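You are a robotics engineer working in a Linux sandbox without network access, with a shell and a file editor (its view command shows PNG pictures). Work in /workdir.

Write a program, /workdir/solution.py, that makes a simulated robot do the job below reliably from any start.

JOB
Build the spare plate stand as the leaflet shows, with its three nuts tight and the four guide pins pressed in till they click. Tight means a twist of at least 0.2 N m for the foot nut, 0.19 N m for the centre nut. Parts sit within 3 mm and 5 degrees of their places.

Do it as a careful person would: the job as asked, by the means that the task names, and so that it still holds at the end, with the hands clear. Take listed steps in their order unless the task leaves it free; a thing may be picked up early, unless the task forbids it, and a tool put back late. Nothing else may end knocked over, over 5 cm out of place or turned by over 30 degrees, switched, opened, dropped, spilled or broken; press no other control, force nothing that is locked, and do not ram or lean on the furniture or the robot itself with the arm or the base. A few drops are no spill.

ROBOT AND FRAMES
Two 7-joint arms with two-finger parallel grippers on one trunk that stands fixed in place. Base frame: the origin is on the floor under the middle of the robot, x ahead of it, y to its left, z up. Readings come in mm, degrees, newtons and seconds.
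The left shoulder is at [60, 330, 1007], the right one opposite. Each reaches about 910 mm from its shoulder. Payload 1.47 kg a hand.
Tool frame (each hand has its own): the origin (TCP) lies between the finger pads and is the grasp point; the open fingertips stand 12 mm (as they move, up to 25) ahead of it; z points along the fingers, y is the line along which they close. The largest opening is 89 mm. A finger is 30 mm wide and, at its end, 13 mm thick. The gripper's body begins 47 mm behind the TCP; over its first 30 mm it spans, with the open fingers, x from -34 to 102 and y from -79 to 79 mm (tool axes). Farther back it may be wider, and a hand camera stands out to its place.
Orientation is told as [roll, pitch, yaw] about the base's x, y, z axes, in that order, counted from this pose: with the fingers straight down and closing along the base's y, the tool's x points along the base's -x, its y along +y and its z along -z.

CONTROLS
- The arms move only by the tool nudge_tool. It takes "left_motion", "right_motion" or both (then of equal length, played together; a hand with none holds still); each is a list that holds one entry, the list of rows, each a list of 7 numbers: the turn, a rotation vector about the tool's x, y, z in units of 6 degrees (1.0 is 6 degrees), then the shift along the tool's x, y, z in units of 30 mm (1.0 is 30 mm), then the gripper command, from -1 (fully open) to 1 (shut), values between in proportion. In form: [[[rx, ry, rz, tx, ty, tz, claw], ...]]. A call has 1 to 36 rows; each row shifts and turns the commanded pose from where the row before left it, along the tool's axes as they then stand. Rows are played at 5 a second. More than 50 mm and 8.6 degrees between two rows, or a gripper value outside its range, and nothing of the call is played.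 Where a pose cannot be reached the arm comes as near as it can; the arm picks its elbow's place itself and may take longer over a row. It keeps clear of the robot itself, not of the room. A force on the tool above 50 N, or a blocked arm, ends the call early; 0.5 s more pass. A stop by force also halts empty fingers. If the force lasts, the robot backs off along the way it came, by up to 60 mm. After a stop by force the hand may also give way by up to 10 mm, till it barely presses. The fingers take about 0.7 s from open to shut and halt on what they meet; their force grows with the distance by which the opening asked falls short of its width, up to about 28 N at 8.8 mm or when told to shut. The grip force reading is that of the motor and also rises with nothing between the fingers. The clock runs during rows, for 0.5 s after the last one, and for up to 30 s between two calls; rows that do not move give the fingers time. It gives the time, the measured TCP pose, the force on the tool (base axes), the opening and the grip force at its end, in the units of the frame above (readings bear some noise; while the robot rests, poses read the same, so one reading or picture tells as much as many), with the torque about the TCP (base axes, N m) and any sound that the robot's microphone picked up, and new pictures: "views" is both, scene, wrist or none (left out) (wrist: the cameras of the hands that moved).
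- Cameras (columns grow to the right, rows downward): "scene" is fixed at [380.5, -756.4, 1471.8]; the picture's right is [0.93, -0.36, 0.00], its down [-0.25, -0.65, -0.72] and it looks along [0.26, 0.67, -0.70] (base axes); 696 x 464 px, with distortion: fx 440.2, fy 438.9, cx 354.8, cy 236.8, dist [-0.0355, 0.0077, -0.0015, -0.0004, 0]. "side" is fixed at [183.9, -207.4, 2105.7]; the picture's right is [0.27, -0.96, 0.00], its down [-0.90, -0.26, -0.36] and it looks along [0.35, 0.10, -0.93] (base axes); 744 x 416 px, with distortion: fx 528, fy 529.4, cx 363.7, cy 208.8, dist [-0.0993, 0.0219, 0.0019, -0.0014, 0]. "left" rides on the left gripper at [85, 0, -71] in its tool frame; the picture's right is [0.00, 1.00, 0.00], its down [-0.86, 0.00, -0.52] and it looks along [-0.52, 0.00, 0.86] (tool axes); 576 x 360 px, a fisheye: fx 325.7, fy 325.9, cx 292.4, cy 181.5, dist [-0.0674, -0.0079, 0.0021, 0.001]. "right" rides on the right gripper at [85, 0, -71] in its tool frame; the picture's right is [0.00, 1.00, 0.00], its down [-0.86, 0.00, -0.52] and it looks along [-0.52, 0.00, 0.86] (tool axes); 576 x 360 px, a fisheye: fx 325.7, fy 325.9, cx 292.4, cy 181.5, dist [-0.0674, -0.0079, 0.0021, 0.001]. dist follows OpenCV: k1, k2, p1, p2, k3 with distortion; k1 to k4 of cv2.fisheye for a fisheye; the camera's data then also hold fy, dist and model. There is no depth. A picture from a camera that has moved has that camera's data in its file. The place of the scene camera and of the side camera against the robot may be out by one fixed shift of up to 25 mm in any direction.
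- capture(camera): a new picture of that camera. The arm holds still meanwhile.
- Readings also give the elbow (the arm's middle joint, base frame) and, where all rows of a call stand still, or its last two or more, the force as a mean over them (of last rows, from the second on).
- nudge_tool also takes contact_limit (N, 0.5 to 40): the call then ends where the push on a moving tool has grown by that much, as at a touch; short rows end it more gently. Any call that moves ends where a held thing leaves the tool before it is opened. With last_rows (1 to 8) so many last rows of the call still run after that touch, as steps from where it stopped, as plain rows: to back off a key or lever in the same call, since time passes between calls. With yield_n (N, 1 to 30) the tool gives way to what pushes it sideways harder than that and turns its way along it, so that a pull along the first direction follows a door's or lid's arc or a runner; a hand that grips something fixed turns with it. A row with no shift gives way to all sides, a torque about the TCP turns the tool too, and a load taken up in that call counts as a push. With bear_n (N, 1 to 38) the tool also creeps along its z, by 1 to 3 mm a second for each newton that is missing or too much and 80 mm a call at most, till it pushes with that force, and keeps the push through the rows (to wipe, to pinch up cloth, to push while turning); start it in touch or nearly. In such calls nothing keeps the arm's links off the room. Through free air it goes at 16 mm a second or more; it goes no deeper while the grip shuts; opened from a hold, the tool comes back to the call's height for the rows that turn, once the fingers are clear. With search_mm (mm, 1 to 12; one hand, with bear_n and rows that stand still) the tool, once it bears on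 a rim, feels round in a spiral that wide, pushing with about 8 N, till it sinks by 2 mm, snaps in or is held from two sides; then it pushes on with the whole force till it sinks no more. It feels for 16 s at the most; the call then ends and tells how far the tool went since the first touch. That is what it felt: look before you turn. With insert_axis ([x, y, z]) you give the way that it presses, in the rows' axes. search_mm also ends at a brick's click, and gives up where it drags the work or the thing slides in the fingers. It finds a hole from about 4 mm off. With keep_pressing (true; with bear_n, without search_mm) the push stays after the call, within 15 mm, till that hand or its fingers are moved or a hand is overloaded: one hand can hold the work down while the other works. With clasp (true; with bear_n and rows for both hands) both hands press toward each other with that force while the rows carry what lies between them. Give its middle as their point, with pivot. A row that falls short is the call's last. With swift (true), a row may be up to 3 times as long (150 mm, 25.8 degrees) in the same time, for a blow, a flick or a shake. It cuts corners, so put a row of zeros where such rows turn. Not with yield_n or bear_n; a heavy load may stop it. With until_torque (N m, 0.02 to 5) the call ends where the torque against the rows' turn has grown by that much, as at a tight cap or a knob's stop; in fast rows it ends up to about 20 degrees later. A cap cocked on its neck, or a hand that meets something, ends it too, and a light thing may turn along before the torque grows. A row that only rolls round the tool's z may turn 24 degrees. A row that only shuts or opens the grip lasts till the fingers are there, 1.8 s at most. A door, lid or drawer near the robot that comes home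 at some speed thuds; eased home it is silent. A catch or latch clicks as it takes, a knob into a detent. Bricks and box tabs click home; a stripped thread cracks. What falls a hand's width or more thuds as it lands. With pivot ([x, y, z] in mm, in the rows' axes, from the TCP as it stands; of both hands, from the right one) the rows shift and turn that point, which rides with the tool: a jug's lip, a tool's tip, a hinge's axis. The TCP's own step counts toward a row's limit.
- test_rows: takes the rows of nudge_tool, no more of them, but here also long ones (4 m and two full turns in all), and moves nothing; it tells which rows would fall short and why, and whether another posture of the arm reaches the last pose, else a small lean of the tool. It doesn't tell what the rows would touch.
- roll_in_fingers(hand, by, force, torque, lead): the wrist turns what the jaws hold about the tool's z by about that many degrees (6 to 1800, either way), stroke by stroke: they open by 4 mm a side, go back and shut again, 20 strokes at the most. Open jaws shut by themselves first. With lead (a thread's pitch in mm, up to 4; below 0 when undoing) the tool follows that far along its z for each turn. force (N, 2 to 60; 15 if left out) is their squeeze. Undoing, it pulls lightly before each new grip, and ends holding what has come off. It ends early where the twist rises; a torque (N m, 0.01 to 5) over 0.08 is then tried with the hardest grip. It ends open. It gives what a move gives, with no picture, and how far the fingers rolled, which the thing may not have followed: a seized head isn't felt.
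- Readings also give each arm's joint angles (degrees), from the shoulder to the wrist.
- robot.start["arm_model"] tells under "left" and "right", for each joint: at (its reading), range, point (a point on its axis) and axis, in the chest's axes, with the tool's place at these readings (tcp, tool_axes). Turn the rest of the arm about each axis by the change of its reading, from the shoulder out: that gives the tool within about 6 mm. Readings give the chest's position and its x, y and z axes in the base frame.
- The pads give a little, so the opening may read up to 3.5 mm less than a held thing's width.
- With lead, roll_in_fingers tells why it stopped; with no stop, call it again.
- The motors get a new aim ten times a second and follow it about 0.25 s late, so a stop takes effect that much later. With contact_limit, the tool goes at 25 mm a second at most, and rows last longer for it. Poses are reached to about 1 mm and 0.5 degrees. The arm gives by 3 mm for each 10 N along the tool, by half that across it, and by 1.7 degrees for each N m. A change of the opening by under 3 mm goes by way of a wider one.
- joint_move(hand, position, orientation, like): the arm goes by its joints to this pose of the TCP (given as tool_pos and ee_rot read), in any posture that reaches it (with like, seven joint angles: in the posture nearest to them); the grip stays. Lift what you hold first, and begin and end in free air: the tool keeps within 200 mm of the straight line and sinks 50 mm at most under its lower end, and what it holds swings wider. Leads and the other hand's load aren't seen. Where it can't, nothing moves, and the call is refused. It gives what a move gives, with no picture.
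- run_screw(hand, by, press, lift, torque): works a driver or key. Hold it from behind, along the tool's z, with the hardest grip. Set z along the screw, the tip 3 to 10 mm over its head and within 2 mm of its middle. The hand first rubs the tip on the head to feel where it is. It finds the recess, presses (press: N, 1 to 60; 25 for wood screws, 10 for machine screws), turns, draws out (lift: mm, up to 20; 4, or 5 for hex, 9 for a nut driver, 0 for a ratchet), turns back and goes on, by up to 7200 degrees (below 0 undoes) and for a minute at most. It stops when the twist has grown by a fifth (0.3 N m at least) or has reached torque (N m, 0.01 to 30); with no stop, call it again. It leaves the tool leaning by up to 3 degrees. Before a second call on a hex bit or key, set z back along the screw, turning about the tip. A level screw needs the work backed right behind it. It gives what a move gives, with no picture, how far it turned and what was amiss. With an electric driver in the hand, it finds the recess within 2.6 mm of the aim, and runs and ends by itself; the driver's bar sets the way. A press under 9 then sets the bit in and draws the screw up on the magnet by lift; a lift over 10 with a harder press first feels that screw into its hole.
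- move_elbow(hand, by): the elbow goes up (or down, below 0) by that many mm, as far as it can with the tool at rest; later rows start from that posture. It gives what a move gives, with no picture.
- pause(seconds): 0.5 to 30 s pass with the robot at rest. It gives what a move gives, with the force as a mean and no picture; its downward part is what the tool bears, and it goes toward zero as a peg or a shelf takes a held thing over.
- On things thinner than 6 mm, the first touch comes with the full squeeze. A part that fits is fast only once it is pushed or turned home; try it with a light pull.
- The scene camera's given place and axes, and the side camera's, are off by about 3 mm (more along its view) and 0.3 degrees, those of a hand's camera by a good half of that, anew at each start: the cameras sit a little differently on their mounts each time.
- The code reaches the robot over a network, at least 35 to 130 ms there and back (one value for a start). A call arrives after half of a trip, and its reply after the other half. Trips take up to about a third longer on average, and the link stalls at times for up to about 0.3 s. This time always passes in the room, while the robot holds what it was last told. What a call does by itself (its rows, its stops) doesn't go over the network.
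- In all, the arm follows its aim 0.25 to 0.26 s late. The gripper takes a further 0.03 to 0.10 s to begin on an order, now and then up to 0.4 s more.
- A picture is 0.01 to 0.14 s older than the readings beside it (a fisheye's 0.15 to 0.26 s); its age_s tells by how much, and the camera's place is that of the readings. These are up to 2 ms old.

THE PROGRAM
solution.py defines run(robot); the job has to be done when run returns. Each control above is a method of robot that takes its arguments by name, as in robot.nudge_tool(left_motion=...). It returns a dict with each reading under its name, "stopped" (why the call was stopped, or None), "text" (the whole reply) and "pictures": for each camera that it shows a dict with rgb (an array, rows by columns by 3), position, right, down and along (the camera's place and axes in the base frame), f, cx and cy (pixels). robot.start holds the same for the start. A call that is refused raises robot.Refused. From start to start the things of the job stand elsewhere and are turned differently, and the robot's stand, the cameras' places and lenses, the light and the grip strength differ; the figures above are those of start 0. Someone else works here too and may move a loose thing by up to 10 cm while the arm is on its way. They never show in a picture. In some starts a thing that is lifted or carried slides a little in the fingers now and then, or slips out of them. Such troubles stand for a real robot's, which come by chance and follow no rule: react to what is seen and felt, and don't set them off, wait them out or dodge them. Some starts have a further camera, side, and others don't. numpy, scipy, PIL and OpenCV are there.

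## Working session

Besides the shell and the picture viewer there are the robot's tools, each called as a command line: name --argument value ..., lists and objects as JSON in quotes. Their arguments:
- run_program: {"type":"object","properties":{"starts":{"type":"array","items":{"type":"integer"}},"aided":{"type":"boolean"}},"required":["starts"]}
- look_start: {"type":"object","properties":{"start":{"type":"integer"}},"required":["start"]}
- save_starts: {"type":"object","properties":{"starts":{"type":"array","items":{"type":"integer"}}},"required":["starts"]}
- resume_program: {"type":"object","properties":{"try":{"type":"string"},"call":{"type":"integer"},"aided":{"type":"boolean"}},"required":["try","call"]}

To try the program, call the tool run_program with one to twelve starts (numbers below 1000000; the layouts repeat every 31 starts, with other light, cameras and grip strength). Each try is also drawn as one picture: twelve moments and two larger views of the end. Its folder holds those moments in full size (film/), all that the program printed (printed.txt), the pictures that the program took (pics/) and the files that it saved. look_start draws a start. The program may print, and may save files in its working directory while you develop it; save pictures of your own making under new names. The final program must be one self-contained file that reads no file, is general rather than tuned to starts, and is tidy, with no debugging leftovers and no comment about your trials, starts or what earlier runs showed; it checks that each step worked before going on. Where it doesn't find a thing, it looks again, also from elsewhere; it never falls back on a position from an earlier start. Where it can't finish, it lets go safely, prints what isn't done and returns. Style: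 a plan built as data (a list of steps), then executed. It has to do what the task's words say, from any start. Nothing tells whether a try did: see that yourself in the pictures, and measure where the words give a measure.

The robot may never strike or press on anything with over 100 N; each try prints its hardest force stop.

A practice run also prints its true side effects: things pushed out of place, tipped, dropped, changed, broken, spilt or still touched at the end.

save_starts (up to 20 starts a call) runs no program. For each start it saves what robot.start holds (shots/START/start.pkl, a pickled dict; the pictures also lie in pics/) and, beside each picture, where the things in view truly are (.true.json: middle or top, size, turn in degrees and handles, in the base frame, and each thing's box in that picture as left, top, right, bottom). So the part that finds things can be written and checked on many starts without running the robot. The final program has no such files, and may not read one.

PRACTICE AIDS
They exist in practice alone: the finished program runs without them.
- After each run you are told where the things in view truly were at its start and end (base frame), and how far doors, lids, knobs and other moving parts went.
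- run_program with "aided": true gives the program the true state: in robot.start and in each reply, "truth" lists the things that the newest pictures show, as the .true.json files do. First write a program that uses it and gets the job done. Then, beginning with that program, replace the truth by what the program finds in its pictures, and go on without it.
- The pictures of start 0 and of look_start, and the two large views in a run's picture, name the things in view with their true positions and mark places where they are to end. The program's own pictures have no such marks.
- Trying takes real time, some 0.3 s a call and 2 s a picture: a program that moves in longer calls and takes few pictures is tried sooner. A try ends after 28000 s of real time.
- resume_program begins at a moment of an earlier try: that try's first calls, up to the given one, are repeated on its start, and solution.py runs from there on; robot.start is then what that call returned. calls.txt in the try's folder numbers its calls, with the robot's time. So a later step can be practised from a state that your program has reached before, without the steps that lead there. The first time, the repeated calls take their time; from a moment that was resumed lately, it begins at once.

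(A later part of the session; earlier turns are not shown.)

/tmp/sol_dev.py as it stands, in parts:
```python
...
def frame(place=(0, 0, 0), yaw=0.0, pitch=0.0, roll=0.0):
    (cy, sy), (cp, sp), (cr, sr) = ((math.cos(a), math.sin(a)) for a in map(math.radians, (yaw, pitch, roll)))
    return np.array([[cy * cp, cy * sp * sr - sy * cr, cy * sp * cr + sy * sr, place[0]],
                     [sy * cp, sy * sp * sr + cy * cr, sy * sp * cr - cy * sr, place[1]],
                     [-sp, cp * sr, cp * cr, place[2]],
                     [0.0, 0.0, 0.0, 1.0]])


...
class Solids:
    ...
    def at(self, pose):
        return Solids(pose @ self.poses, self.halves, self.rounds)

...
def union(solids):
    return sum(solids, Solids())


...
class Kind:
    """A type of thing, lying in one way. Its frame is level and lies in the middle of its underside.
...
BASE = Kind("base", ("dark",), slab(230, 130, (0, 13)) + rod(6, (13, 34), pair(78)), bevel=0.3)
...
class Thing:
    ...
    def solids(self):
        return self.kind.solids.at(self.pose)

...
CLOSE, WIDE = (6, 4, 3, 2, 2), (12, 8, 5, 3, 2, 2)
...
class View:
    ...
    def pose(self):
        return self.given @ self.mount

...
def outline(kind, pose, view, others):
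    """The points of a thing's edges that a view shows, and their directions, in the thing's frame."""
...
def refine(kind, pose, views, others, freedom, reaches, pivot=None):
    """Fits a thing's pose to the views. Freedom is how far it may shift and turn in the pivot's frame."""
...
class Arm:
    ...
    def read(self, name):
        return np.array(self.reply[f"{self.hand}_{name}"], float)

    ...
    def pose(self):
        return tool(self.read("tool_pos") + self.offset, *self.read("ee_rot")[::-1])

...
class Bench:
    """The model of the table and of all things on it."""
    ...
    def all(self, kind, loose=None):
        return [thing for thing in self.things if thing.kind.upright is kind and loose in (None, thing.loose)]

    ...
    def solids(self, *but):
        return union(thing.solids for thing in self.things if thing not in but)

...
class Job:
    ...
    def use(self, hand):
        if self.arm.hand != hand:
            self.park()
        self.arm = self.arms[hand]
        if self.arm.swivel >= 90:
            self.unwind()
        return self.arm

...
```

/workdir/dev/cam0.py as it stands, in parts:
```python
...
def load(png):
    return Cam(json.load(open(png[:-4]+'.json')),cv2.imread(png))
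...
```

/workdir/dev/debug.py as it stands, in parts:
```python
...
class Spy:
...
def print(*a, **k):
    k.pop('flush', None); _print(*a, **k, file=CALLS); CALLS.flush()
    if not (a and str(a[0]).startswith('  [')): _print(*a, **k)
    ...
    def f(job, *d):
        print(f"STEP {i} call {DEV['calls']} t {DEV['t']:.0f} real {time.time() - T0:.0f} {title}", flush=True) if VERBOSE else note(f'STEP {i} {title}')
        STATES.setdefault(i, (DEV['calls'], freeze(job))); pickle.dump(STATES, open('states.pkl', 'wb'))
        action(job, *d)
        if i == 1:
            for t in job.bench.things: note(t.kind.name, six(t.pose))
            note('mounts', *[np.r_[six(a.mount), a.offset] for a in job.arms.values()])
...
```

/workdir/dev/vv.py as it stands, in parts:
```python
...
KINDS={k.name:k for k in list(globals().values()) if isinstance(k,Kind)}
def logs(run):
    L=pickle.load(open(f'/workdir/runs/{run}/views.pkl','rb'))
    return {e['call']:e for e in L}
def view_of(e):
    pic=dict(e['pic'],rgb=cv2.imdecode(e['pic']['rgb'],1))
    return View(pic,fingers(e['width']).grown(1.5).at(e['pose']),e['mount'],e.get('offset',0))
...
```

```bash
cd /workdir && export OMP_NUM_THREADS=1; cat > dev/h3.py <<'EOF'
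import pickle,numpy as np,collections
from numpy.linalg import norm
np.set_printoptions(precision=1,suppress=True,linewidth=200)
R=pickle.load(open('/tmp/h2_0.pkl','rb'))+pickle.load(open('/tmp/h2_1.pkl','rb'))
print(len(R),collections.Counter(r['run'][:3] for r in R))
for kind in sorted({r['kind'] for r in R}):
    S=[r for r in R if r['kind']==kind]
    U=[r for r in S if norm(r['raw'][0])<2 and abs(r['raw'][1]-r['tilt'])<1.5]
    q=lambda x:np.percentile(x,(0,5,50,95,100)).round(2).tolist()
    print(kind,len(S),len(U))
    print('   sup-sup0',q([r['rows'][0][1]-r['sup0'] for r in U]),' iou',q([r['rows'][0][2] for r in U]),' iou-iou0',q([r['rows'][0][2]-r['iou0'] for r in U]))
    for i in (0,1):
        print('  ',U[0]['rows'][i][0],'err x',q([r['rows'][i][3][0] for r in U]),'z',q([r['rows'][i][3][2] for r in U]),'tilt',q([r['rows'][i][4]-r['tilt'] for r in U]))
    wrong=lambda r:[x for x in r['rows'] if norm(x[3])>3.5 or abs(x[4]-r['tilt'])>4]
    print('   best wrong - right: sup',q([max([x[1] for x in wrong(r)]+[0])-r['rows'][0][1] for r in U]),' sup+iou',q([max([x[1]+x[2] for x in wrong(r)]+[0])-r['rows'][0][1]-r['rows'][0][2] for r in U]))
    for r in S:
        if r not in U and not r['run'].startswith('019_start45'):
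            b=max(r['rows'],key=lambda x:x[1]+x[2]); f=lambda x:f'{x[0]} {x[1]:.2f} {x[2]:.2f} {x[3]} {x[4]:.0f}'
            print('     ',r['run'][1:].replace('_start','/'),r['call'],'true',-r['raw'][0],r['tilt'],f"({r['raw'][1]:.0f}) ref {r['sup0']:.2f} {r['iou0']:.2f} |",f(r['rows'][0]),'|',f(r['rows'][1]),'|',f(b))
EOF
sed -i 's/if r not in U and/if not any(r is u for u in U) and/' dev/h3.py; python dev/h3.py
```

```text
563 Counter({'024': 217, '021': 146, '020': 99, '019': 30, '017': 24, '022': 20, '026': 15, '018': 12})
carrier 75 57
   sup-sup0 [-0.1, -0.08, 0.01, 0.07, 0.11]  iou [0.76, 0.77, 0.87, 0.92, 0.94]  iou-iou0 [-0.12, -0.11, -0.03, 0.03, 0.09]
   s0 err x [-1.08, -0.69, 0.04, 0.62, 0.81] z [-1.49, -1.01, -0.18, 0.77, 1.06] tilt [-0.82, -0.73, 0.15, 0.4, 0.55]
   f0 err x [-1.13, -0.87, 0.05, 0.66, 0.95] z [-1.4, -0.99, -0.17, 0.81, 1.04] tilt [-0.84, -0.72, 0.18, 0.42, 0.53]
   best wrong - right: sup [-0.45, -0.41, -0.23, -0.16, -0.12]  sup+iou [-0.52, -0.49, -0.25, -0.18, -0.14]
      20/11 442 true [-0.5  1.9 -3.5] 4 (0) ref 0.82 0.88 | s0 0.37 0.75 [ 0.8 -1.7  5.9] 0 | f0 0.73 0.75 [ 1.2 -1.2  1. ] 4 | t8 0.75 0.75 [ 1.1 -1.2  0.8] 4
      20/11 447 true [ 0.5  0.1 -3.3] 4 (7) ref 0.82 0.88 | s0 0.44 0.86 [-0.4 -0.2  4.5] 7 | f0 0.82 0.87 [-0.  -0.2  0.4] 4 | t8 0.86 0.87 [-0.  -0.2  0.3] 4
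      20/3 499 true [-0.2 -0.5 -5.9] 1 (0) ref 0.96 0.90 | s0 0.84 0.87 [ 0.2  0.6 -0.7] 0 | f0 0.93 0.87 [0.2 0.5 0.3] 1 | t0 0.94 0.87 [0.2 0.5 0.3] 1
      20/3 504 true [ 0.  -0.2 -5.2] 1 (0) ref 0.96 0.90 | s0 0.87 0.89 [ 0.2  0.1 -1.9] 0 | f0 0.97 0.89 [ 0.2  0.  -0.9] 1 | t-8 0.98 0.89 [ 0.2  0.  -0.8] 1
      20/5 458 true [ 0.7  0.3 -3.6] 1 (0) ref 0.95 0.89 | s0 0.89 0.85 [-0.6 -0.4 -1.1] 0 | f0 0.93 0.85 [-0.7 -0.4 -0.5] 1 | t-8 0.93 0.85 [-0.7 -0.4 -0.5] 1
      20/5 463 true [ 0.4 -0.1 -4.3] 1 (0) ref 0.95 0.89 | s0 0.93 0.86 [-0.3 -0.1 -0.7] 0 | f0 0.96 0.87 [-0.3 -0.1 -0.1] 1 | t-8 0.97 0.87 [-0.3 -0.1 -0.1] 1
      24/10 382 true [0.4 2.  0.4] 0 (0) ref 0.86 0.89 | s0 0.88 0.85 [ 0.  -1.2  0.2] 0 | f0 0.89 0.85 [ 0.1 -1.2  0.1] 0 | f0 0.89 0.85 [ 0.1 -1.2  0.1] 0
      20/3 473 true [ 0.2  0.1 -4.4] 0 (0) ref 0.94 0.90 | s0 0.92 0.88 [-0.1 -0.1 -0.2] 0 | f0 0.92 0.88 [-0.1 -0.1 -0.2] 0 | t0 0.93 0.88 [-0.1 -0.1 -0.3] 0
      20/3 477 true [ 0.5  0.5 -7.6] 4 (0) ref 0.94 0.90 | s0 0.46 0.84 [-0.2 -0.8  1.4] 0 | f0 0.49 0.82 [ 0.4 -0.4  2.5] 2 | t0 0.98 0.88 [-0.2 -0.5 -0.5] 4
      20/5 430 true [-0.1 -0.1 -2.9] 1 (0) ref 0.94 0.88 | s0 0.95 0.86 [ 0.   0.1 -0.6] 0 | f0 0.97 0.86 [-0.   0.1 -0.5] 0 | t-8 0.97 0.86 [-0.   0.1 -0.6] 0
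      20/5 435 true [-0.   0.1 -2.3] 0 (0) ref 0.94 0.88 | s0 0.96 0.88 [-0.1  0.1 -0.9] 0 | f0 0.96 0.88 [-0.2  0.1 -0.7] 0 | s10 0.97 0.88 [-0.1  0.1 -1. ] 0
      24/11 401 true [-0.4  2.   0.2] 0 (0) ref 0.84 0.88 | s0 0.80 0.78 [ 0.3 -1.6  0.2] 0 | f0 0.79 0.78 [ 0.3 -1.6  0.4] 0 | s5 0.81 0.78 [ 0.3 -1.6  0.2] 0
centre nut 39 39
   sup-sup0 [-0.11, -0.07, 0.01, 0.16, 0.17]  iou [0.2, 0.23, 0.33, 0.54, 0.56]  iou-iou0 [-0.48, -0.45, -0.22, 0.02, 0.04]
   s0 err x [-0.77, -0.68, 0.27, 0.61, 0.81] z [-0.88, -0.57, 0.49, 1.46, 1.71] tilt [-0.93, -0.87, 0.15, 0.36, 0.43]
   f0 err x [-0.87, -0.66, 0.06, 0.54, 0.65] z [-0.28, -0.06, 0.74, 1.51, 2.38] tilt [-0.89, -0.77, 0.12, 0.59, 0.86]
   best wrong - right: sup [-0.42, -0.33, -0.09, 0.05, 0.12]  sup+iou [-0.38, -0.33, -0.09, 0.04, 0.12]
column 58 53
   sup-sup0 [-0.31, -0.05, 0.02, 0.1, 0.14]  iou [0.25, 0.26, 0.49, 0.52, 0.54]  iou-iou0 [-0.11, -0.03, 0.0, 0.05, 0.12]
   s0 err x [-0.81, -0.59, -0.02, 0.76, 0.89] z [-1.28, -1.12, -0.11, 0.6, 0.72] tilt [-1.28, -0.81, 0.15, 0.35, 0.44]
   f0 err x [-0.77, -0.6, -0.04, 0.74, 0.84] z [-1.3, -1.17, -0.22, 0.44, 0.57] tilt [-0.85, -0.78, 0.15, 0.35, 0.52]
   best wrong - right: sup [-0.51, -0.44, -0.16, -0.04, 0.23]  sup+iou [-0.57, -0.52, -0.18, -0.04, 0.23]
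      19/47 72 true [ 0.5 -0.4  0.9] 2 (0) ref 0.85 0.50 | s0 0.48 0.49 [-0.3  0.5 -1.5] 0 | f0 0.55 0.49 [ 0.7  0.5 -1.3] 0 | t-8 0.94 0.49 [-0.7  0.5 -0.8] 2
      19/47 89 true [-1.6 -0.4  0.2] 4 (1) ref 0.85 0.50 | s0 0.40 0.55 [1.5 0.4 1.8] 1 | f0 0.69 0.58 [-2.   0.4 -0. ] 2 | t8 0.96 0.59 [-1.   0.4 -0.1] 4
      19/47 92 true [-2.3  0.1  0. ] 0 (5) ref 0.85 0.50 | s0 0.41 0.52 [2.3 0.1 2.1] 5 | f0 0.75 0.56 [-1.   0.1 -1.1] 1 | t8 0.94 0.56 [-0.3  0.3 -0.3] 0
foot nut 113 107
   sup-sup0 [-0.14, -0.11, -0.02, 0.07, 0.12]  iou [0.89, 0.9, 0.97, 0.99, 0.99]  iou-iou0 [-0.06, -0.02, -0.0, 0.11, 0.12]
   s0 err x [-1.56, -1.12, -0.16, 0.78, 1.17] z [-1.22, -0.74, 0.06, 4.21, 6.15] tilt [-0.87, -0.77, 0.19, 0.38, 0.48]
   f0 err x [-1.92, -1.28, -0.06, 0.85, 1.11] z [-1.22, -0.7, 0.02, 6.11, 7.22] tilt [-0.91, -0.66, 0.29, 0.77, 1.51]
   best wrong - right: sup [-0.35, -0.33, -0.16, 0.15, 0.2]  sup+iou [-0.59, -0.53, -0.37, 0.13, 0.18]
      20/11 232 true [-2.4  0.4 -0.2] 0 (0) ref 0.94 0.98 | s0 0.80 0.95 [ 2.4 -0.1 -1.3] 0 | f0 0.91 0.96 [ 0.9  0.  -0.7] 1 | t8 0.98 0.98 [-0.6  0.  -0. ] 0
      20/11 235 true [-2.8 -0.1  0.3] 0 (1) ref 0.94 0.98 | s0 0.80 0.96 [ 2.7  0.5 -1.7] 1 | f0 0.96 0.97 [ 1.1  0.6 -1. ] 0 | t8 0.99 0.98 [-0.1  0.6 -0.4] 1
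      24/10 231 true [-0.3 -2.1 -0.1] 1 (0) ref 0.97 0.99 | s0 0.87 0.98 [ 0.3  1.5 -0.7] 0 | f0 0.84 0.98 [-0.   1.5 -0.5] 1 | s0 0.87 0.98 [ 0.3  1.5 -0.7] 0
      24/13 115 true [1.1 2.  0. ] 0 (0) ref 0.97 0.97 | s0 0.87 0.98 [-1.  -1.6  0.8] 0 | f0 0.88 0.97 [-0.3 -1.6  0.3] 1 | t8 0.90 0.97 [-0.3 -1.6  0.2] 1
      24/11 218 true [-2.6 -0.7 -0.4] 0 (0) ref 0.92 0.99 | s0 0.66 0.93 [ 2.6  0.9 -1.3] 0 | f0 0.80 0.95 [ 1.   1.  -0.8] 0 | t0 0.92 0.97 [-0.5  1.1 -0.4] 0
      24/11 221 true [-2.5 -0.2  0.2] 0 (0) ref 0.92 0.99 | s0 0.69 0.92 [ 2.5  0.3 -1.3] 0 | f0 0.73 0.94 [ 1.3  0.4 -1. ] 0 | t0 0.85 0.97 [-1.   0.4 -0.4] 0
guide pin 165 135
   sup-sup0 [-0.38, -0.19, 0.0, 0.14, 0.24]  iou [0.8, 0.85, 0.96, 0.97, 0.98]  iou-iou0 [-0.14, -0.07, 0.0, 0.03, 0.1]
   s0 err x [-1.83, -1.13, -0.22, 0.58, 0.9] z [-0.61, -0.13, 0.68, 1.68, 2.26] tilt [-1.46, -0.89, 0.12, 0.44, 1.37]
   f0 err x [-1.84, -1.15, -0.34, 0.46, 0.97] z [-0.56, -0.21, 0.76, 1.51, 2.09] tilt [-1.48, -0.86, 0.2, 0.85, 1.25]
   best wrong - right: sup [-0.24, -0.19, -0.04, 0.18, 0.29]  sup+iou [-0.32, -0.25, -0.06, 0.12, 0.28]
      21/12 251 true [ 0.3  0.1 -0.4] 2 (0) ref 1.00 0.96 | s0 0.76 0.96 [-0.3 -0.1  0.8] 0 | f0 1.00 0.96 [-0.6 -0.2  0.9] 1 | f0 1.00 0.96 [-0.6 -0.2  0.9] 1
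      21/12 258 true [ 0.4 -0.2 -0.8] 3 (1) ref 1.00 0.96 | s0 0.95 0.96 [-0.4  0.1  0.9] 2 | f0 1.00 0.95 [-0.1  0.2  0.5] 2 | f0 1.00 0.95 [-0.1  0.2  0.5] 2
      21/3 257 true [ 0.8 -0.6 -0.5] 3 (0) ref 0.90 0.95 | s0 0.55 0.94 [-0.8  0.5  1.3] 0 | f0 0.75 0.96 [-1.4  0.4  1.5] 1 | t0 0.95 0.95 [-1.2  0.3  1.1] 3
      21/3 263 true [ 1.6 -0.6 -0.3] 1 (3) ref 0.90 0.95 | s0 0.71 0.97 [-1.6  0.6  1.5] 3 | f0 0.95 0.96 [-1.9  0.5  1.5] 1 | t8 1.00 0.96 [-0.9  0.5 -0.3] 1
      21/3 391 true [-0.1 -0.2  0. ] 3 (0) ref 1.00 0.97 | s0 0.50 0.97 [0.1 0.1 1.8] 0 | f0 0.95 0.96 [-0.3  0.   2. ] 2 | t8 1.00 0.94 [ 0.8 -0.  -0.2] 4
      21/3 399 true [ 0.  -0.2  0. ] 5 (3) ref 1.00 0.97 | s0 0.55 0.94 [-0.   0.1  1.5] 3 | f0 0.95 0.96 [-0.7  0.1  1.6] 4 | t0 1.00 0.95 [-0.4  0.1  0.8] 5
      21/5 283 true [ 0.2 -0.   0.5] 2 (0) ref 0.95 0.96 | s0 0.71 0.96 [-0.2  0.   0.8] 0 | f0 1.00 0.97 [-0.6 -0.   0.8] 1 | f0 1.00 0.97 [-0.6 -0.   0.8] 1
      21/5 421 true [ 0.3 -0.  -0.6] 3 (0) ref 0.80 0.94 | s0 0.60 0.93 [-0.3 -0.   2.1] 0 | f0 0.85 0.97 [-1.1 -0.   2.1] 2 | t0 1.00 0.95 [-1.  -0.1  1.4] 3
      22/3 330 true [ 1.3 -1.6  0.3] 1 (0) ref 0.90 0.95 | s0 0.95 0.95 [-1.2  1.3  0.9] 0 | f0 0.95 0.96 [-0.8  1.3  0.3] 0 | t-8 0.95 0.97 [-1.   1.3  1. ] 2
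      24/11 688 true [-0.2  0.7 -0.2] 3 (0) ref 0.90 0.95 | s0 0.50 0.86 [ 0.2 -0.7  1.7] 0 | f0 0.90 0.87 [ 0.1 -0.6  1.6] 1 | t0 1.00 0.86 [-1.2 -0.6  4.2] 1
      24/5 663 true [-0.5 -0.1 -1. ] 2 (0) ref 0.81 0.87 | s0 0.85 0.96 [0.5 0.1 2.5] 0 | f0 0.95 0.97 [0.7 0.1 2.1] 1 | t0 0.95 0.97 [1.  0.2 1.2] 1
      24/5 671 true [-0.2  0.  -0.3] 2 (0) ref 0.81 0.87 | s0 0.81 0.96 [0.2 0.1 1.9] 0 | f0 0.95 0.96 [0.4 0.2 1.5] 1 | f0 0.95 0.96 [0.4 0.2 1.5] 1
      24/5 680 true [-1.1  0.2 -0.2] 4 (0) ref 0.81 0.87 | s0 0.40 0.89 [ 1.2 -0.1  2.1] 0 | f0 0.71 0.95 [ 0.5 -0.1  2. ] 2 | t0 0.95 0.94 [1.  0.  0.8] 3
      24/5 690 true [-0.4  0.4 -0.9] 0 (3) ref 0.81 0.87 | s0 0.45 0.91 [ 0.4 -0.3  3.2] 3 | f0 0.80 0.93 [ 0.1 -0.3  3. ] 2 | t0 0.90 0.93 [ 0.8 -0.3  1.7] 1
      24/5 763 true [1.3 1.6 0.2] 0 (0) ref 0.84 0.90 | s0 0.95 0.93 [-1.3 -1.5  0.7] 0 | f0 0.90 0.93 [-1.1 -1.5  0.4] 0 | s0 0.95 0.93 [-1.3 -1.5  0.7] 0
      24/5 775 true [ 0.7  1.  -0.1] 2 (0) ref 0.84 0.90 | s0 0.85 0.93 [-0.7 -0.8  0.6] 0 | f0 0.85 0.93 [-0.9 -0.8  0.8] 1 | t0 0.95 0.93 [-0.8 -0.8  0.6] 1
      18/14 374 true [ 0.6 -0.8 -2. ] 0 (0) ref 0.95 0.92 | s0 1.00 0.77 [-0.6  0.9  0.2] 0 | f0 1.00 0.76 [-1.   0.8  0.5] 0 | s5 1.00 0.77 [-0.6  0.8  0.1] 0
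      18/14 377 true [ 0.8 -0.6 -2.5] 0 (0) ref 0.95 0.92 | s0 0.95 0.78 [-0.8  0.5  0.5] 0 | f0 0.95 0.77 [-1.1  0.5  0.7] 0 | s0 0.95 0.78 [-0.8  0.5  0.5] 0
      21/12 316 true [ 0.  -1.  -0.5] 2 (0) ref 1.00 0.96 | s0 0.81 0.95 [ 0.   0.7 -0.1] 0 | f0 0.90 0.95 [ 0.3  0.7 -0.2] 1 | f0 0.90 0.95 [ 0.3  0.7 -0.2] 1
      21/12 468 true [ 0.4 -0.7  1. ] 3 (1) ref 1.00 0.96 | s0 0.95 0.94 [-0.4  0.7 -1.1] 1 | f0 1.00 0.96 [ 0.   0.7 -1.5] 2 | t-8 1.00 0.97 [-0.5  0.8 -0.3] 4
      21/3 298 true [ 0.4 -0.5 -2.2] 0 (0) ref 1.00 0.96 | s0 1.00 0.95 [-0.5  0.5  1.3] 0 | f0 1.00 0.95 [-0.5  0.5  1.4] 1 | t0 1.00 0.95 [-0.7  0.5  1.6] 1
      21/3 301 true [ 0.5  0.3 -2.1] 0 (0) ref 1.00 0.96 | s0 0.95 0.96 [-0.5 -0.3  1.4] 0 | f0 0.95 0.96 [-0.5 -0.3  1.4] 0 | s0 0.95 0.96 [-0.5 -0.3  1.4] 0
      21/3 329 true [ 0.6 -0.4 -2.1] 3 (2) ref 1.00 0.96 | s0 1.00 0.94 [-0.6  0.3  1.3] 2 | f0 1.00 0.95 [-0.4  0.3  1.1] 3 | t0 1.00 0.97 [ 1.7  0.3 -2.2] 1
      21/3 465 true [ 0.4 -1.3 -0. ] 2 (0) ref 0.95 0.96 | s0 0.75 0.97 [-0.5  1.2  1.4] 0 | f0 0.85 0.96 [-0.5  1.1  1.3] 1 | t8 0.95 0.94 [ 0.1  1.  -0.4] 4
      21/5 353 true [ 0.4 -0.1 -0.6] 2 (0) ref 0.95 0.95 | s0 0.55 0.95 [-0.4  0.1  1.5] 0 | f0 0.95 0.98 [-1.   0.1  1.6] 2 | t0 1.00 0.97 [-0.8  0.1  1.1] 3
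      22/3 282 true [ 0.4  0.  -0.8] 2 (0) ref 0.95 0.95 | s0 0.71 0.96 [-0.4 -0.1  2. ] 0 | f0 1.00 0.96 [-0.7 -0.2  2. ] 1 | f0 1.00 0.96 [-0.7 -0.2  2. ] 1
      24/10 610 true [-0.5 -0.2 -0.4] 0 (2) ref 1.00 0.87 | s0 0.60 0.83 [0.5 0.4 1.1] 1 | f0 0.85 0.82 [-0.   0.4  1.3] 1 | t0 1.00 0.80 [-1.8  0.5  3. ] 1
      24/10 620 true [-0.4 -0.2 -0.3] 0 (2) ref 1.00 0.87 | s0 0.60 0.82 [0.4 0.3 1.1] 2 | f0 0.85 0.81 [-0.1  0.4  1.3] 1 | t0 1.00 0.80 [-1.6  0.5  2.7] 1
      24/11 631 true [-0.1 -0.1 -1.2] 3 (0) ref 1.00 0.97 | s0 0.67 0.91 [0.1 0.1 1.5] 0 | f0 0.65 0.91 [-0.   0.1  1.7] 0 | s5 0.76 0.84 [ 0.1  0.1 -2.3] 0
      24/3 715 true [-0.5 -0.3 -0.5] 2 (0) ref 0.95 0.96 | s0 1.00 0.95 [0.6 0.1 0.6] 0 | f0 1.00 0.97 [0.9 0.1 0.3] 1 | f0 1.00 0.97 [0.9 0.1 0.3] 1
rail 48 42
   sup-sup0 [-0.12, -0.08, 0.0, 0.0, 0.0]  iou [0.96, 0.97, 0.98, 0.98, 0.99]  iou-iou0 [-0.02, -0.02, -0.01, -0.0, 0.0]
   s0 err x [-0.61, -0.51, 0.06, 0.83, 1.14] z [-2.17, -1.83, -0.8, 0.85, 1.52] tilt [-1.35, -0.8, 0.18, 0.33, 0.38]
   f0 err x [-0.8, -0.59, 0.15, 1.1, 1.16] z [-2.43, -1.96, -0.8, 0.2, 0.44] tilt [-1.69, -0.81, 0.17, 0.43, 0.8]
   best wrong - right: sup [-0.29, -0.24, -0.04, 0.04, 0.29]  sup+iou [-0.31, -0.28, -0.07, 0.03, 0.3]
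      21/3 174 true [ 0.4  0.5 -1.3] 2 (0) ref 1.00 0.99 | s0 1.00 0.98 [-0.4 -0.3  0.7] 0 | f0 0.97 0.98 [-0.4 -0.3 -0.3] 1 | s0 1.00 0.98 [-0.4 -0.3  0.7] 0
      24/3 644 true [-0.   0.1 -1.9] 4 (0) ref 0.98 0.99 | s0 0.76 0.93 [ 0.  -0.6  0.8] 0 | f0 0.96 0.96 [ 1.5 -0.3 -1.1] 3 | t-16 1.00 0.98 [-1.2 -0.3 -1.7] 6
      24/3 647 true [-0.1 -0.7 -2.2] 4 (0) ref 0.98 0.99 | s0 0.86 0.94 [ 0.1  0.5 -2.4] 0 | f0 0.98 0.97 [ 1.6  0.5 -0.8] 4 | t-8 1.00 0.98 [ 2.   0.5 -1.7] 5
      18/14 235 true [ 0.2  0.5 -0.3] 7 (0) ref 0.82 0.98 | s0 0.71 0.98 [-0.2 -0.6 -0. ] 0 | f0 0.80 0.95 [-1.  -0.4 -1.7] 1 | t-8 1.00 0.98 [ 0.8 -0.7  0.3] 7
      24/11 557 true [-0.1 -0.5 -2.7] 3 (0) ref 0.98 0.99 | s0 0.88 0.96 [ 0.1  0.4 -1.4] 0 | f0 0.98 0.98 [1.3 0.4 0.1] 3 | t-16 1.00 0.99 [-0.5  0.4 -0.4] 5
      24/11 560 true [-0.1 -0.6 -2. ] 3 (0) ref 0.98 0.99 | s0 0.86 0.96 [ 0.2  0.5 -2. ] 0 | f0 0.98 0.98 [ 1.2  0.5 -0.5] 3 | t-16 1.00 0.99 [-0.4  0.5 -0.9] 4
slide 65 54
   sup-sup0 [-0.24, -0.1, -0.01, 0.09, 0.11]  iou [0.6, 0.68, 0.86, 0.91, 0.95]  iou-iou0 [-0.09, -0.05, 0.08, 0.26, 0.41]
   s0 err x [-0.76, -0.57, 0.08, 0.54, 0.77] z [-1.38, -1.09, 0.27, 1.2, 1.37] tilt [-0.94, -0.88, 0.16, 0.35, 0.4]
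   f0 err x [-2.96, -1.09, 0.06, 1.02, 1.58] z [-2.53, -1.51, 0.53, 1.35, 2.93] tilt [-0.91, -0.85, 0.2, 1.15, 2.93]
   best wrong - right: sup [-0.38, -0.26, -0.12, 0.17, 0.28]  sup+iou [-0.38, -0.29, -0.13, 0.19, 0.3]
      17/14 86 true [ 0.2 -0.7 -4.3] 1 (0) ref 0.85 0.74 | s0 0.64 0.87 [-0.6  0.4  0.8] 0 | f0 0.85 0.87 [-1.9  0.6  2. ] 1 | t0 0.87 0.87 [-1.9  0.6  2. ] 1
      17/14 89 true [-0.2  0.  -4.1] 1 (0) ref 0.85 0.74 | s0 0.65 0.88 [-0.3 -0.1  0.9] 0 | f0 0.85 0.88 [-1.4  0.   1.9] 1 | t0 0.86 0.88 [-1.3  0.   1.9] 1
      17/16 87 true [-0.4  0.  -0.2] 2 (0) ref 0.89 0.95 | s0 0.65 0.88 [-0.2 -0.   1. ] 0 | f0 0.84 0.88 [-0.3  0.1  1.1] 1 | f0 0.84 0.88 [-0.3  0.1  1.1] 1
      17/16 90 true [ 0.2  0.3 -1. ] 3 (1) ref 0.89 0.95 | s0 0.66 0.89 [-0.8 -0.3  2. ] 1 | f0 0.82 0.88 [-0.8 -0.3  1.9] 0 | t0 0.83 0.88 [-0.8 -0.3  1.9] 0
      17/16 98 true [-0.1 -0.2 -0. ] 3 (0) ref 0.89 0.95 | s0 0.72 0.88 [-0.5  0.3  1. ] 0 | f0 0.79 0.88 [-0.4  0.3  1. ] 1 | t8 0.80 0.91 [-2.7  0.6  4.2] 2
      17/16 104 true [-0.8 -0.2 -0.2] 3 (1) ref 0.89 0.95 | s0 0.66 0.88 [0.3 0.1 0.2] 1 | f0 0.78 0.88 [0.1 0.1 0.6] 1 | t16 0.77 0.90 [-2.5  0.4  4.2] 3
      17/16 111 true [ 0.2  0.1 -0.1] 1 (3) ref 0.89 0.95 | s0 0.72 0.88 [-0.6 -0.1  0.8] 3 | f0 0.77 0.91 [-2.7 -0.3  3.4] 0 | t8 0.80 0.92 [-3.1 -0.1  3.4] 0
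      17/16 118 true [-0.6  0.1  0.5] 1 (3) ref 0.89 0.95 | s0 0.77 0.87 [ 0.2 -0.3  0.1] 3 | f0 0.84 0.86 [ 0.3 -0.3 -0. ] 4 | f0 0.84 0.86 [ 0.3 -0.3 -0. ] 4
```

```bash
cd /workdir && export OMP_NUM_THREADS=1; cat > dev/h4.py <<'EOF'
import pickle,numpy as np,collections
from numpy.linalg import norm
np.set_printoptions(precision=1,suppress=True,linewidth=200)
R=[r for r in pickle.load(open('/tmp/h2_0.pkl','rb'))+pickle.load(open('/tmp/h2_1.pkl','rb')) if not r['run'].startswith('019_start45')]
def disp(r,x): return norm(x[3]-r['raw'][0])
def dt(r,x): return abs(x[4]-r['raw'][1])
def old(r):
    best=None
    for x in [r['rows'][0]]+r['rows'][2:]:
        if not best or x[1]>best[1]+0.04: best=x
        if best[1]>r['sup0']-0.12: break
    return best
def rule(w,pd,pt,exit,use):
    def f(r):
        rows=[x for x in r['rows'] if use(x)]
        if rows[0][1]>r['sup0']-exit: return rows[0]
        return max(rows,key=lambda x:x[1]+w*x[2]-pd*disp(r,x)-pt*dt(r,x))
    return f
def ev(name,f):
    out=name.ljust(34)
    for kind in sorted({r['kind'] for r in R}):
        S=[(r,f(r)) for r in R if r['kind']==kind]
        out+=f" {kind[:4]} {sum(abs(x[3][0])>1.8 for r,x in S)}/{sum(abs(x[3][2])>2.5 for r,x in S)}/{sum(abs(x[4]-r['tilt'])>2.2 for r,x in S)}"
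    print(out)
ev('raw',lambda r:(0,0,0,*r['raw'][:2])); ev('s0',lambda r:r['rows'][0]); ev('f0',lambda r:r['rows'][1]); ev('old',old)
for w in (0,1):
  for pd,pt in ((0.02,0.01),(0.04,0.01),(0.06,0.02)):
    for exit in (0.12,0.03,-1):
        ev(f'w{w} pd{pd} pt{pt} exit{exit}',rule(w,pd,pt,exit,lambda x:True))
for r in R:
    x=rule(1,0.04,0.01,0.03,lambda x:True)(r)
    if abs(x[3][0])>1.8 or abs(x[3][2])>2.5 or abs(x[4]-r['tilt'])>2.2: print(r['run'],r['call'],r['kind'],round(r['lean']),'true',-r['raw'][0],r['tilt'],f"({r['raw'][1]:.0f}) {r['sup0']:.2f} {r['iou0']:.2f} {r['raw'][2]:.2f}",f'{x[0]} {x[1]:.2f} {x[2]:.2f} {x[3]} {x[4]:.0f}')
EOF
python dev/h4.py
```

```text
raw                                carr 0/9/3 cent 0/0/0 colu 1/0/2 foot 4/0/0 guid 1/0/8 rail 0/1/5 slid 0/2/3
s0                                 carr 0/2/3 cent 0/0/0 colu 1/0/2 foot 4/11/0 guid 1/1/8 rail 0/0/5 slid 0/0/3
f0                                 carr 0/0/0 cent 0/0/0 colu 1/0/0 foot 1/13/0 guid 2/1/2 rail 0/0/1 slid 4/3/3
old                                carr 0/0/0 cent 0/0/0 colu 0/0/0 foot 0/11/0 guid 3/3/2 rail 0/1/3 slid 5/3/1
w0 pd0.02 pt0.01 exit0.12          carr 0/0/0 cent 0/0/0 colu 0/0/0 foot 0/11/0 guid 3/3/1 rail 1/0/2 slid 3/1/1
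w0 pd0.02 pt0.01 exit0.03          carr 0/0/0 cent 0/0/1 colu 0/0/0 foot 0/11/0 guid 4/3/1 rail 1/1/0 slid 5/3/4
w0 pd0.02 pt0.01 exit-1            carr 0/0/0 cent 0/0/1 colu 0/0/0 foot 1/13/0 guid 3/3/1 rail 1/1/0 slid 10/4/9
w0 pd0.04 pt0.01 exit0.12          carr 0/0/0 cent 0/0/0 colu 0/0/0 foot 0/11/0 guid 2/2/2 rail 0/0/3 slid 3/1/1
w0 pd0.04 pt0.01 exit0.03          carr 0/0/0 cent 0/0/1 colu 0/0/0 foot 0/11/0 guid 2/2/2 rail 0/1/1 slid 3/1/2
w0 pd0.04 pt0.01 exit-1            carr 0/0/0 cent 0/0/1 colu 0/0/0 foot 0/6/2 guid 1/2/2 rail 0/1/1 slid 5/1/4
w0 pd0.06 pt0.02 exit0.12          carr 0/0/0 cent 0/0/0 colu 0/0/0 foot 0/11/0 guid 2/1/2 rail 0/0/3 slid 2/0/1
w0 pd0.06 pt0.02 exit0.03          carr 0/0/0 cent 0/0/0 colu 0/0/0 foot 0/10/0 guid 2/1/2 rail 0/0/1 slid 2/0/2
w0 pd0.06 pt0.02 exit-1            carr 0/0/0 cent 0/0/0 colu 0/0/0 foot 0/3/1 guid 1/1/2 rail 0/0/1 slid 2/0/2
w1 pd0.02 pt0.01 exit0.12          carr 0/0/0 cent 0/0/0 colu 0/0/0 foot 0/11/0 guid 4/4/1 rail 0/0/2 slid 4/2/1
w1 pd0.02 pt0.01 exit0.03          carr 0/0/0 cent 0/0/1 colu 0/0/0 foot 0/11/0 guid 5/4/1 rail 0/1/0 slid 5/3/3
w1 pd0.02 pt0.01 exit-1            carr 0/0/0 cent 0/0/1 colu 0/0/0 foot 0/9/2 guid 4/4/1 rail 0/1/0 slid 10/5/8
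w1 pd0.04 pt0.01 exit0.12          carr 0/0/0 cent 0/0/0 colu 0/0/0 foot 0/11/0 guid 2/2/2 rail 0/0/2 slid 3/1/1
w1 pd0.04 pt0.01 exit0.03          carr 0/0/0 cent 0/0/1 colu 0/0/0 foot 0/10/1 guid 2/2/2 rail 0/1/0 slid 3/1/2
w1 pd0.04 pt0.01 exit-1            carr 0/0/0 cent 0/0/1 colu 0/0/0 foot 0/4/4 guid 1/2/2 rail 0/1/0 slid 4/1/3
w1 pd0.06 pt0.02 exit0.12          carr 0/0/0 cent 0/0/0 colu 0/0/0 foot 0/11/0 guid 1/0/1 rail 0/0/3 slid 2/0/1
w1 pd0.06 pt0.02 exit0.03          carr 0/0/0 cent 0/0/0 colu 0/0/0 foot 0/10/0 guid 1/0/1 rail 0/0/1 slid 2/0/2
w1 pd0.06 pt0.02 exit-1            carr 0/0/0 cent 0/0/0 colu 0/0/0 foot 0/2/1 guid 0/0/1 rail 0/0/1 slid 2/0/2
018_start14 337 guide pin -1 true [ 0.1 -0.7 -0.4] 2 (1) 1.00 0.94 0.89 t8 0.86 0.88 [0.2 0.6 0.5] 6
021_start3 249 guide pin 10 true [ 1.8 -0.5 -0. ] 1 (0) 0.90 0.95 0.95 s0 1.00 0.97 [-1.8  0.3  1. ] 0
024_start12 465 foot nut 39 true [ 1.5 -0.5 -0.2] 0 (0) 0.76 0.92 0.90 s0 0.83 0.91 [-1.4 -0.   3.2] 0
024_start12 598 foot nut 39 true [ 1.5 -1.1  0. ] 0 (0) 0.75 0.92 0.89 s0 0.81 0.90 [-1.6  0.8  5.7] 0
024_start12 601 foot nut 39 true [ 0.6 -0.8 -0.3] 0 (0) 0.75 0.92 0.88 s0 0.85 0.91 [-0.4  0.6  4.5] 0
024_start12 611 foot nut 39 true [ 0.9 -1.2  0.1] 0 (0) 0.75 0.92 0.88 s0 0.81 0.90 [-0.9  0.9  5.2] 0
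024_start12 621 foot nut 39 true [ 1.3 -0.7 -0.1] 0 (0) 0.75 0.92 0.88 s0 0.83 0.90 [-1.1  0.6  4.4] 0
024_start12 630 foot nut 39 true [ 0.5 -0.5 -0. ] 0 (0) 0.75 0.92 0.90 s0 0.81 0.92 [-0.3  0.2  3.3] 0
024_start12 638 foot nut 39 true [ 0.8 -0.7 -0.4] 1 (1) 0.75 0.92 0.89 s0 0.81 0.91 [-0.6  0.6  3.8] 1
024_start12 766 foot nut 38 true [ 1.1 -0.1 -0.5] 0 (0) 0.77 0.92 0.88 t-8 0.87 0.93 [ 0.8 -0.   0.9] 9
024_start12 785 foot nut 38 true [ 1.4 -0.2  0.3] 0 (0) 0.77 0.92 0.86 s0 0.81 0.89 [-1.5  0.   5.9] 0
024_start12 795 foot nut 38 true [ 0.8  0.3 -0.4] 0 (0) 0.77 0.92 0.85 s0 0.80 0.89 [-0.8 -0.3  6.1] 0
024_start12 805 foot nut 38 true [ 0.5  0.  -0.2] 0 (0) 0.77 0.92 0.88 s0 0.87 0.92 [-0.2 -0.1  2.8] 0
017_start11 87 slide 1 true [-0.5 -0.3 -0.6] 1 (0) 0.82 0.68 0.83 t-8 0.85 0.86 [-2.5  0.4  3. ] 1
017_start11 90 slide 1 true [-0.3 -0.1  0.1] 1 (0) 0.82 0.68 0.85 t-8 0.86 0.88 [-3.   0.2  1.9] 1
017_start14 86 slide 0 true [ 0.2 -0.7 -4.3] 1 (0) 0.85 0.74 0.82 t0 0.87 0.87 [-1.9  0.6  2. ] 1
017_start16 90 slide 20 true [ 0.2  0.3 -1. ] 3 (1) 0.89 0.95 0.88 t0 0.83 0.88 [-0.8 -0.3  1.9] 0
017_start16 118 slide 20 true [-0.6  0.1  0.5] 1 (3) 0.89 0.95 0.87 f0 0.84 0.86 [ 0.3 -0.3 -0. ] 4
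018_start14 238 rail 11 true [0.2 0.6 0.4] 4 (3) 0.82 0.98 0.98 t-8 1.00 0.98 [-0.6 -0.7  4.2] 5
021_start12 143 centre nut 65 true [ 0.8  0.3 -0.3] 0 (0) 0.87 0.83 0.56 t8 0.93 0.56 [-1.2 -0.   1.3] 7
024_start10 610 guide pin 0 true [-0.5 -0.2 -0.4] 0 (2) 1.00 0.87 0.82 t0 1.00 0.80 [-1.8  0.5  3. ] 1
024_start10 620 guide pin 0 true [-0.4 -0.2 -0.3] 0 (2) 1.00 0.87 0.81 t0 1.00 0.80 [-1.6  0.5  2.7] 1
024_start11 631 guide pin 10 true [-0.1 -0.1 -1.2] 3 (0) 1.00 0.97 0.91 s0 0.67 0.91 [0.1 0.1 1.5] 0
```

```bash
cd /workdir && export OMP_NUM_THREADS=1; cat > dev/s1.py <<'EOF'
import sys
runs=sys.argv[1:]; sys.argv=sys.argv[:1]
exec(open('/workdir/dev/vv.py').read())
rng=np.random.default_rng(0); out=[]
for run in runs:
    L=logs(run)
    for c,e in L.items():
        if e['by'] not in('take_aim','tighten'): continue
        b=Bench(); b.things=[Thing(KINDS[n],p.copy(),l) for n,p,l,ld in e['things']]
        for t,(n,p,l,ld) in zip(b.things,e['things']):
            if ld: t.pose=[f for f in e['fits'] if f[4]=='load'][0][2]
        v=view_of(e); pieces,pose=b.pieces,b.all(BASE)[0].pose
        stand=Kind("stand", (), *(union(getattr(piece.kind, part).at(inv(pose) @ piece.pose) for piece in pieces) for part in ("solids", "holes", "faint")), bevel=BASE.bevel)
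        others=b.solids(*pieces); n=len(outline(stand,pose,v,others)[0])
        f,s=refine(stand,pose,[v],others,(2, 2, 0.2, 0.05, 0.05, 1), CLOSE)
        row=[run,c,len(pieces),n,s,norm((f-pose)[:2,3])]
        for d in (4,8):
            a=rng.uniform(0,6.3); g=pose@frame((d*np.cos(a),d*np.sin(a),0),rng.normal()*d/4)
            f2,s2=refine(stand,g,[v],others,(2, 2, 0.2, 0.05, 0.05, 1), CLOSE); row+=[s2,norm((f2-f)[:2,3])]
        out.append(row)
pickle.dump(out,open(f'/tmp/s1_{runs[0]}.pkl','wb'))
EOF
(python dev/s1.py 026_start4 026_start19 026_start13 & python dev/s1.py 026_start7 026_start12 026_start29; wait); python - <<'EOF'
import pickle,numpy as np
R=pickle.load(open('/tmp/s1_026_start4.pkl','rb'))+pickle.load(open('/tmp/s1_026_start7.pkl','rb'))
A=np.array([r[2:] for r in R]); np.set_printoptions(precision=2,suppress=True,linewidth=200)
print(len(A)); 
for r in R:
    if r[3]<100 or r[4]<0.7 or r[5]>1.5: print(r[0],r[1],np.array(r[2:]))
for j in (4,6):
    bad=A[:,j+1]>1.5; print('shift',j,'not converged',bad.mean(),'their support',np.percentile(A[bad,j],(5,25,50,75,95,100)))
EOF
```

```text
162
026_start4 63 [ 1.   57.    1.    0.33  1.    0.21  0.85 11.71]
026_start4 66 [ 1.   42.    1.    0.19  1.    0.42  0.79  6.42]
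026_start4 89 [  2.   139.     0.63   0.95   0.72   2.03   0.46   7.1 ]
026_start4 92 [  2.   128.     0.66   0.88   0.58   0.43   0.24   9.11]
026_start4 241 [ 3.   92.    0.89  0.62  0.31  3.33  0.25  7.54]
026_start4 385 [ 4.   52.    0.94  0.28  0.94  2.7   0.62  8.49]
026_start4 388 [ 4.   45.    0.93  0.5   0.94  0.48  0.48  8.66]
026_start4 416 [ 4.   48.    0.21  0.23  0.41  4.05  0.3   6.7 ]
026_start19 65 [ 1.   41.    1.    0.08  1.    2.89  0.64  4.47]
026_start19 68 [ 1.   40.    1.    0.12  1.    3.81  0.23 10.69]
026_start19 460 [ 5.   49.    0.86  0.57  0.78  2.24  0.2   9.1 ]
026_start19 463 [ 5.   50.    0.86  0.32  0.27  5.08  0.65  8.49]
026_start19 729 [ 11.   204.     0.68   0.31   0.33   3.2    0.19   7.79]
026_start19 732 [ 11.   191.     0.65   0.13   0.32   2.86   0.2    8.56]
026_start19 756 [ 11.   237.     0.68   0.61   0.45   4.81   0.21   7.29]
026_start19 838 [ 11.   218.     0.7    0.59   0.32   3.26   0.21   7.12]
026_start19 841 [ 11.   201.     0.64   0.23   0.6    0.64   0.29   7.82]
026_start13 64 [ 1.   59.    1.    0.32  1.    0.25  0.86 11.18]
026_start13 67 [ 1.   45.    1.    0.21  1.    2.02  0.75  3.29]
026_start13 262 [  3.   247.     0.8    2.23   0.82   0.97   0.29   9.1 ]
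026_start13 441 [5.   9.   0.   0.   0.   4.   0.   5.28]
026_start13 476 [5.   0.   0.   0.   0.   4.   0.   5.09]
026_start13 513 [5. 0. 0. 0. 0. 4. 0. 8.]
026_start13 553 [ 5.   87.    0.9   0.83  0.9   1.2   0.19  7.97]
026_start13 556 [ 5.   83.    0.95  0.63  0.9   1.82  0.24  9.01]
026_start7 65 [ 1.   58.    0.98  0.43  0.98  0.25  0.67  7.95]
026_start7 68 [ 1.   53.    1.    0.31  1.    0.14  0.93  6.09]
026_start7 431 [ 5.   49.    0.8   0.17  0.8   2.23  0.36  7.5 ]
026_start7 434 [ 5.   51.    0.47  0.21  0.6   2.29  0.29  7.53]
026_start12 65 [ 1.   50.    1.    0.55  1.    0.66  0.81 10.65]
026_start12 68 [ 1.   51.    1.    0.11  1.    0.04  0.64  2.86]
026_start12 410 [ 5.   49.    0.82  0.81  0.79  2.23  0.36  6.1 ]
026_start12 413 [ 5.   51.    0.75  0.15  0.8   0.83  0.56  7.95]
026_start12 652 [ 11.   184.     0.69   0.31   0.35   1.53   0.24   7.96]
026_start12 655 [ 11.   179.     0.66   0.19   0.44   4.95   0.29   6.76]
026_start29 64 [ 1.   87.    1.    0.56  1.    1.9   0.31  7.14]
026_start29 253 [ 3.   93.    0.88  0.61  0.44  3.93  0.22  6.61]
026_start29 459 [ 5. 10.  0.  0.  0.  4.  0.  8.]
026_start29 493 [5.   0.   0.   0.   0.   1.05 0.43 7.12]
026_start29 527 [5.   0.   0.   0.   0.   2.99 0.   6.1 ]
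026_start29 563 [ 5.   17.    1.    1.04  0.    4.69  0.56  7.71]
026_start29 566 [ 5.   24.    1.    0.09  1.    3.63  1.    7.84]
shift 4 not converged 0.3950617283950617 their support [0.   0.34 0.46 0.74 1.   1.  ]
shift 6 not converged 0.9506172839506173 their support [0.19 0.27 0.36 0.54 0.77 1.  ]
```

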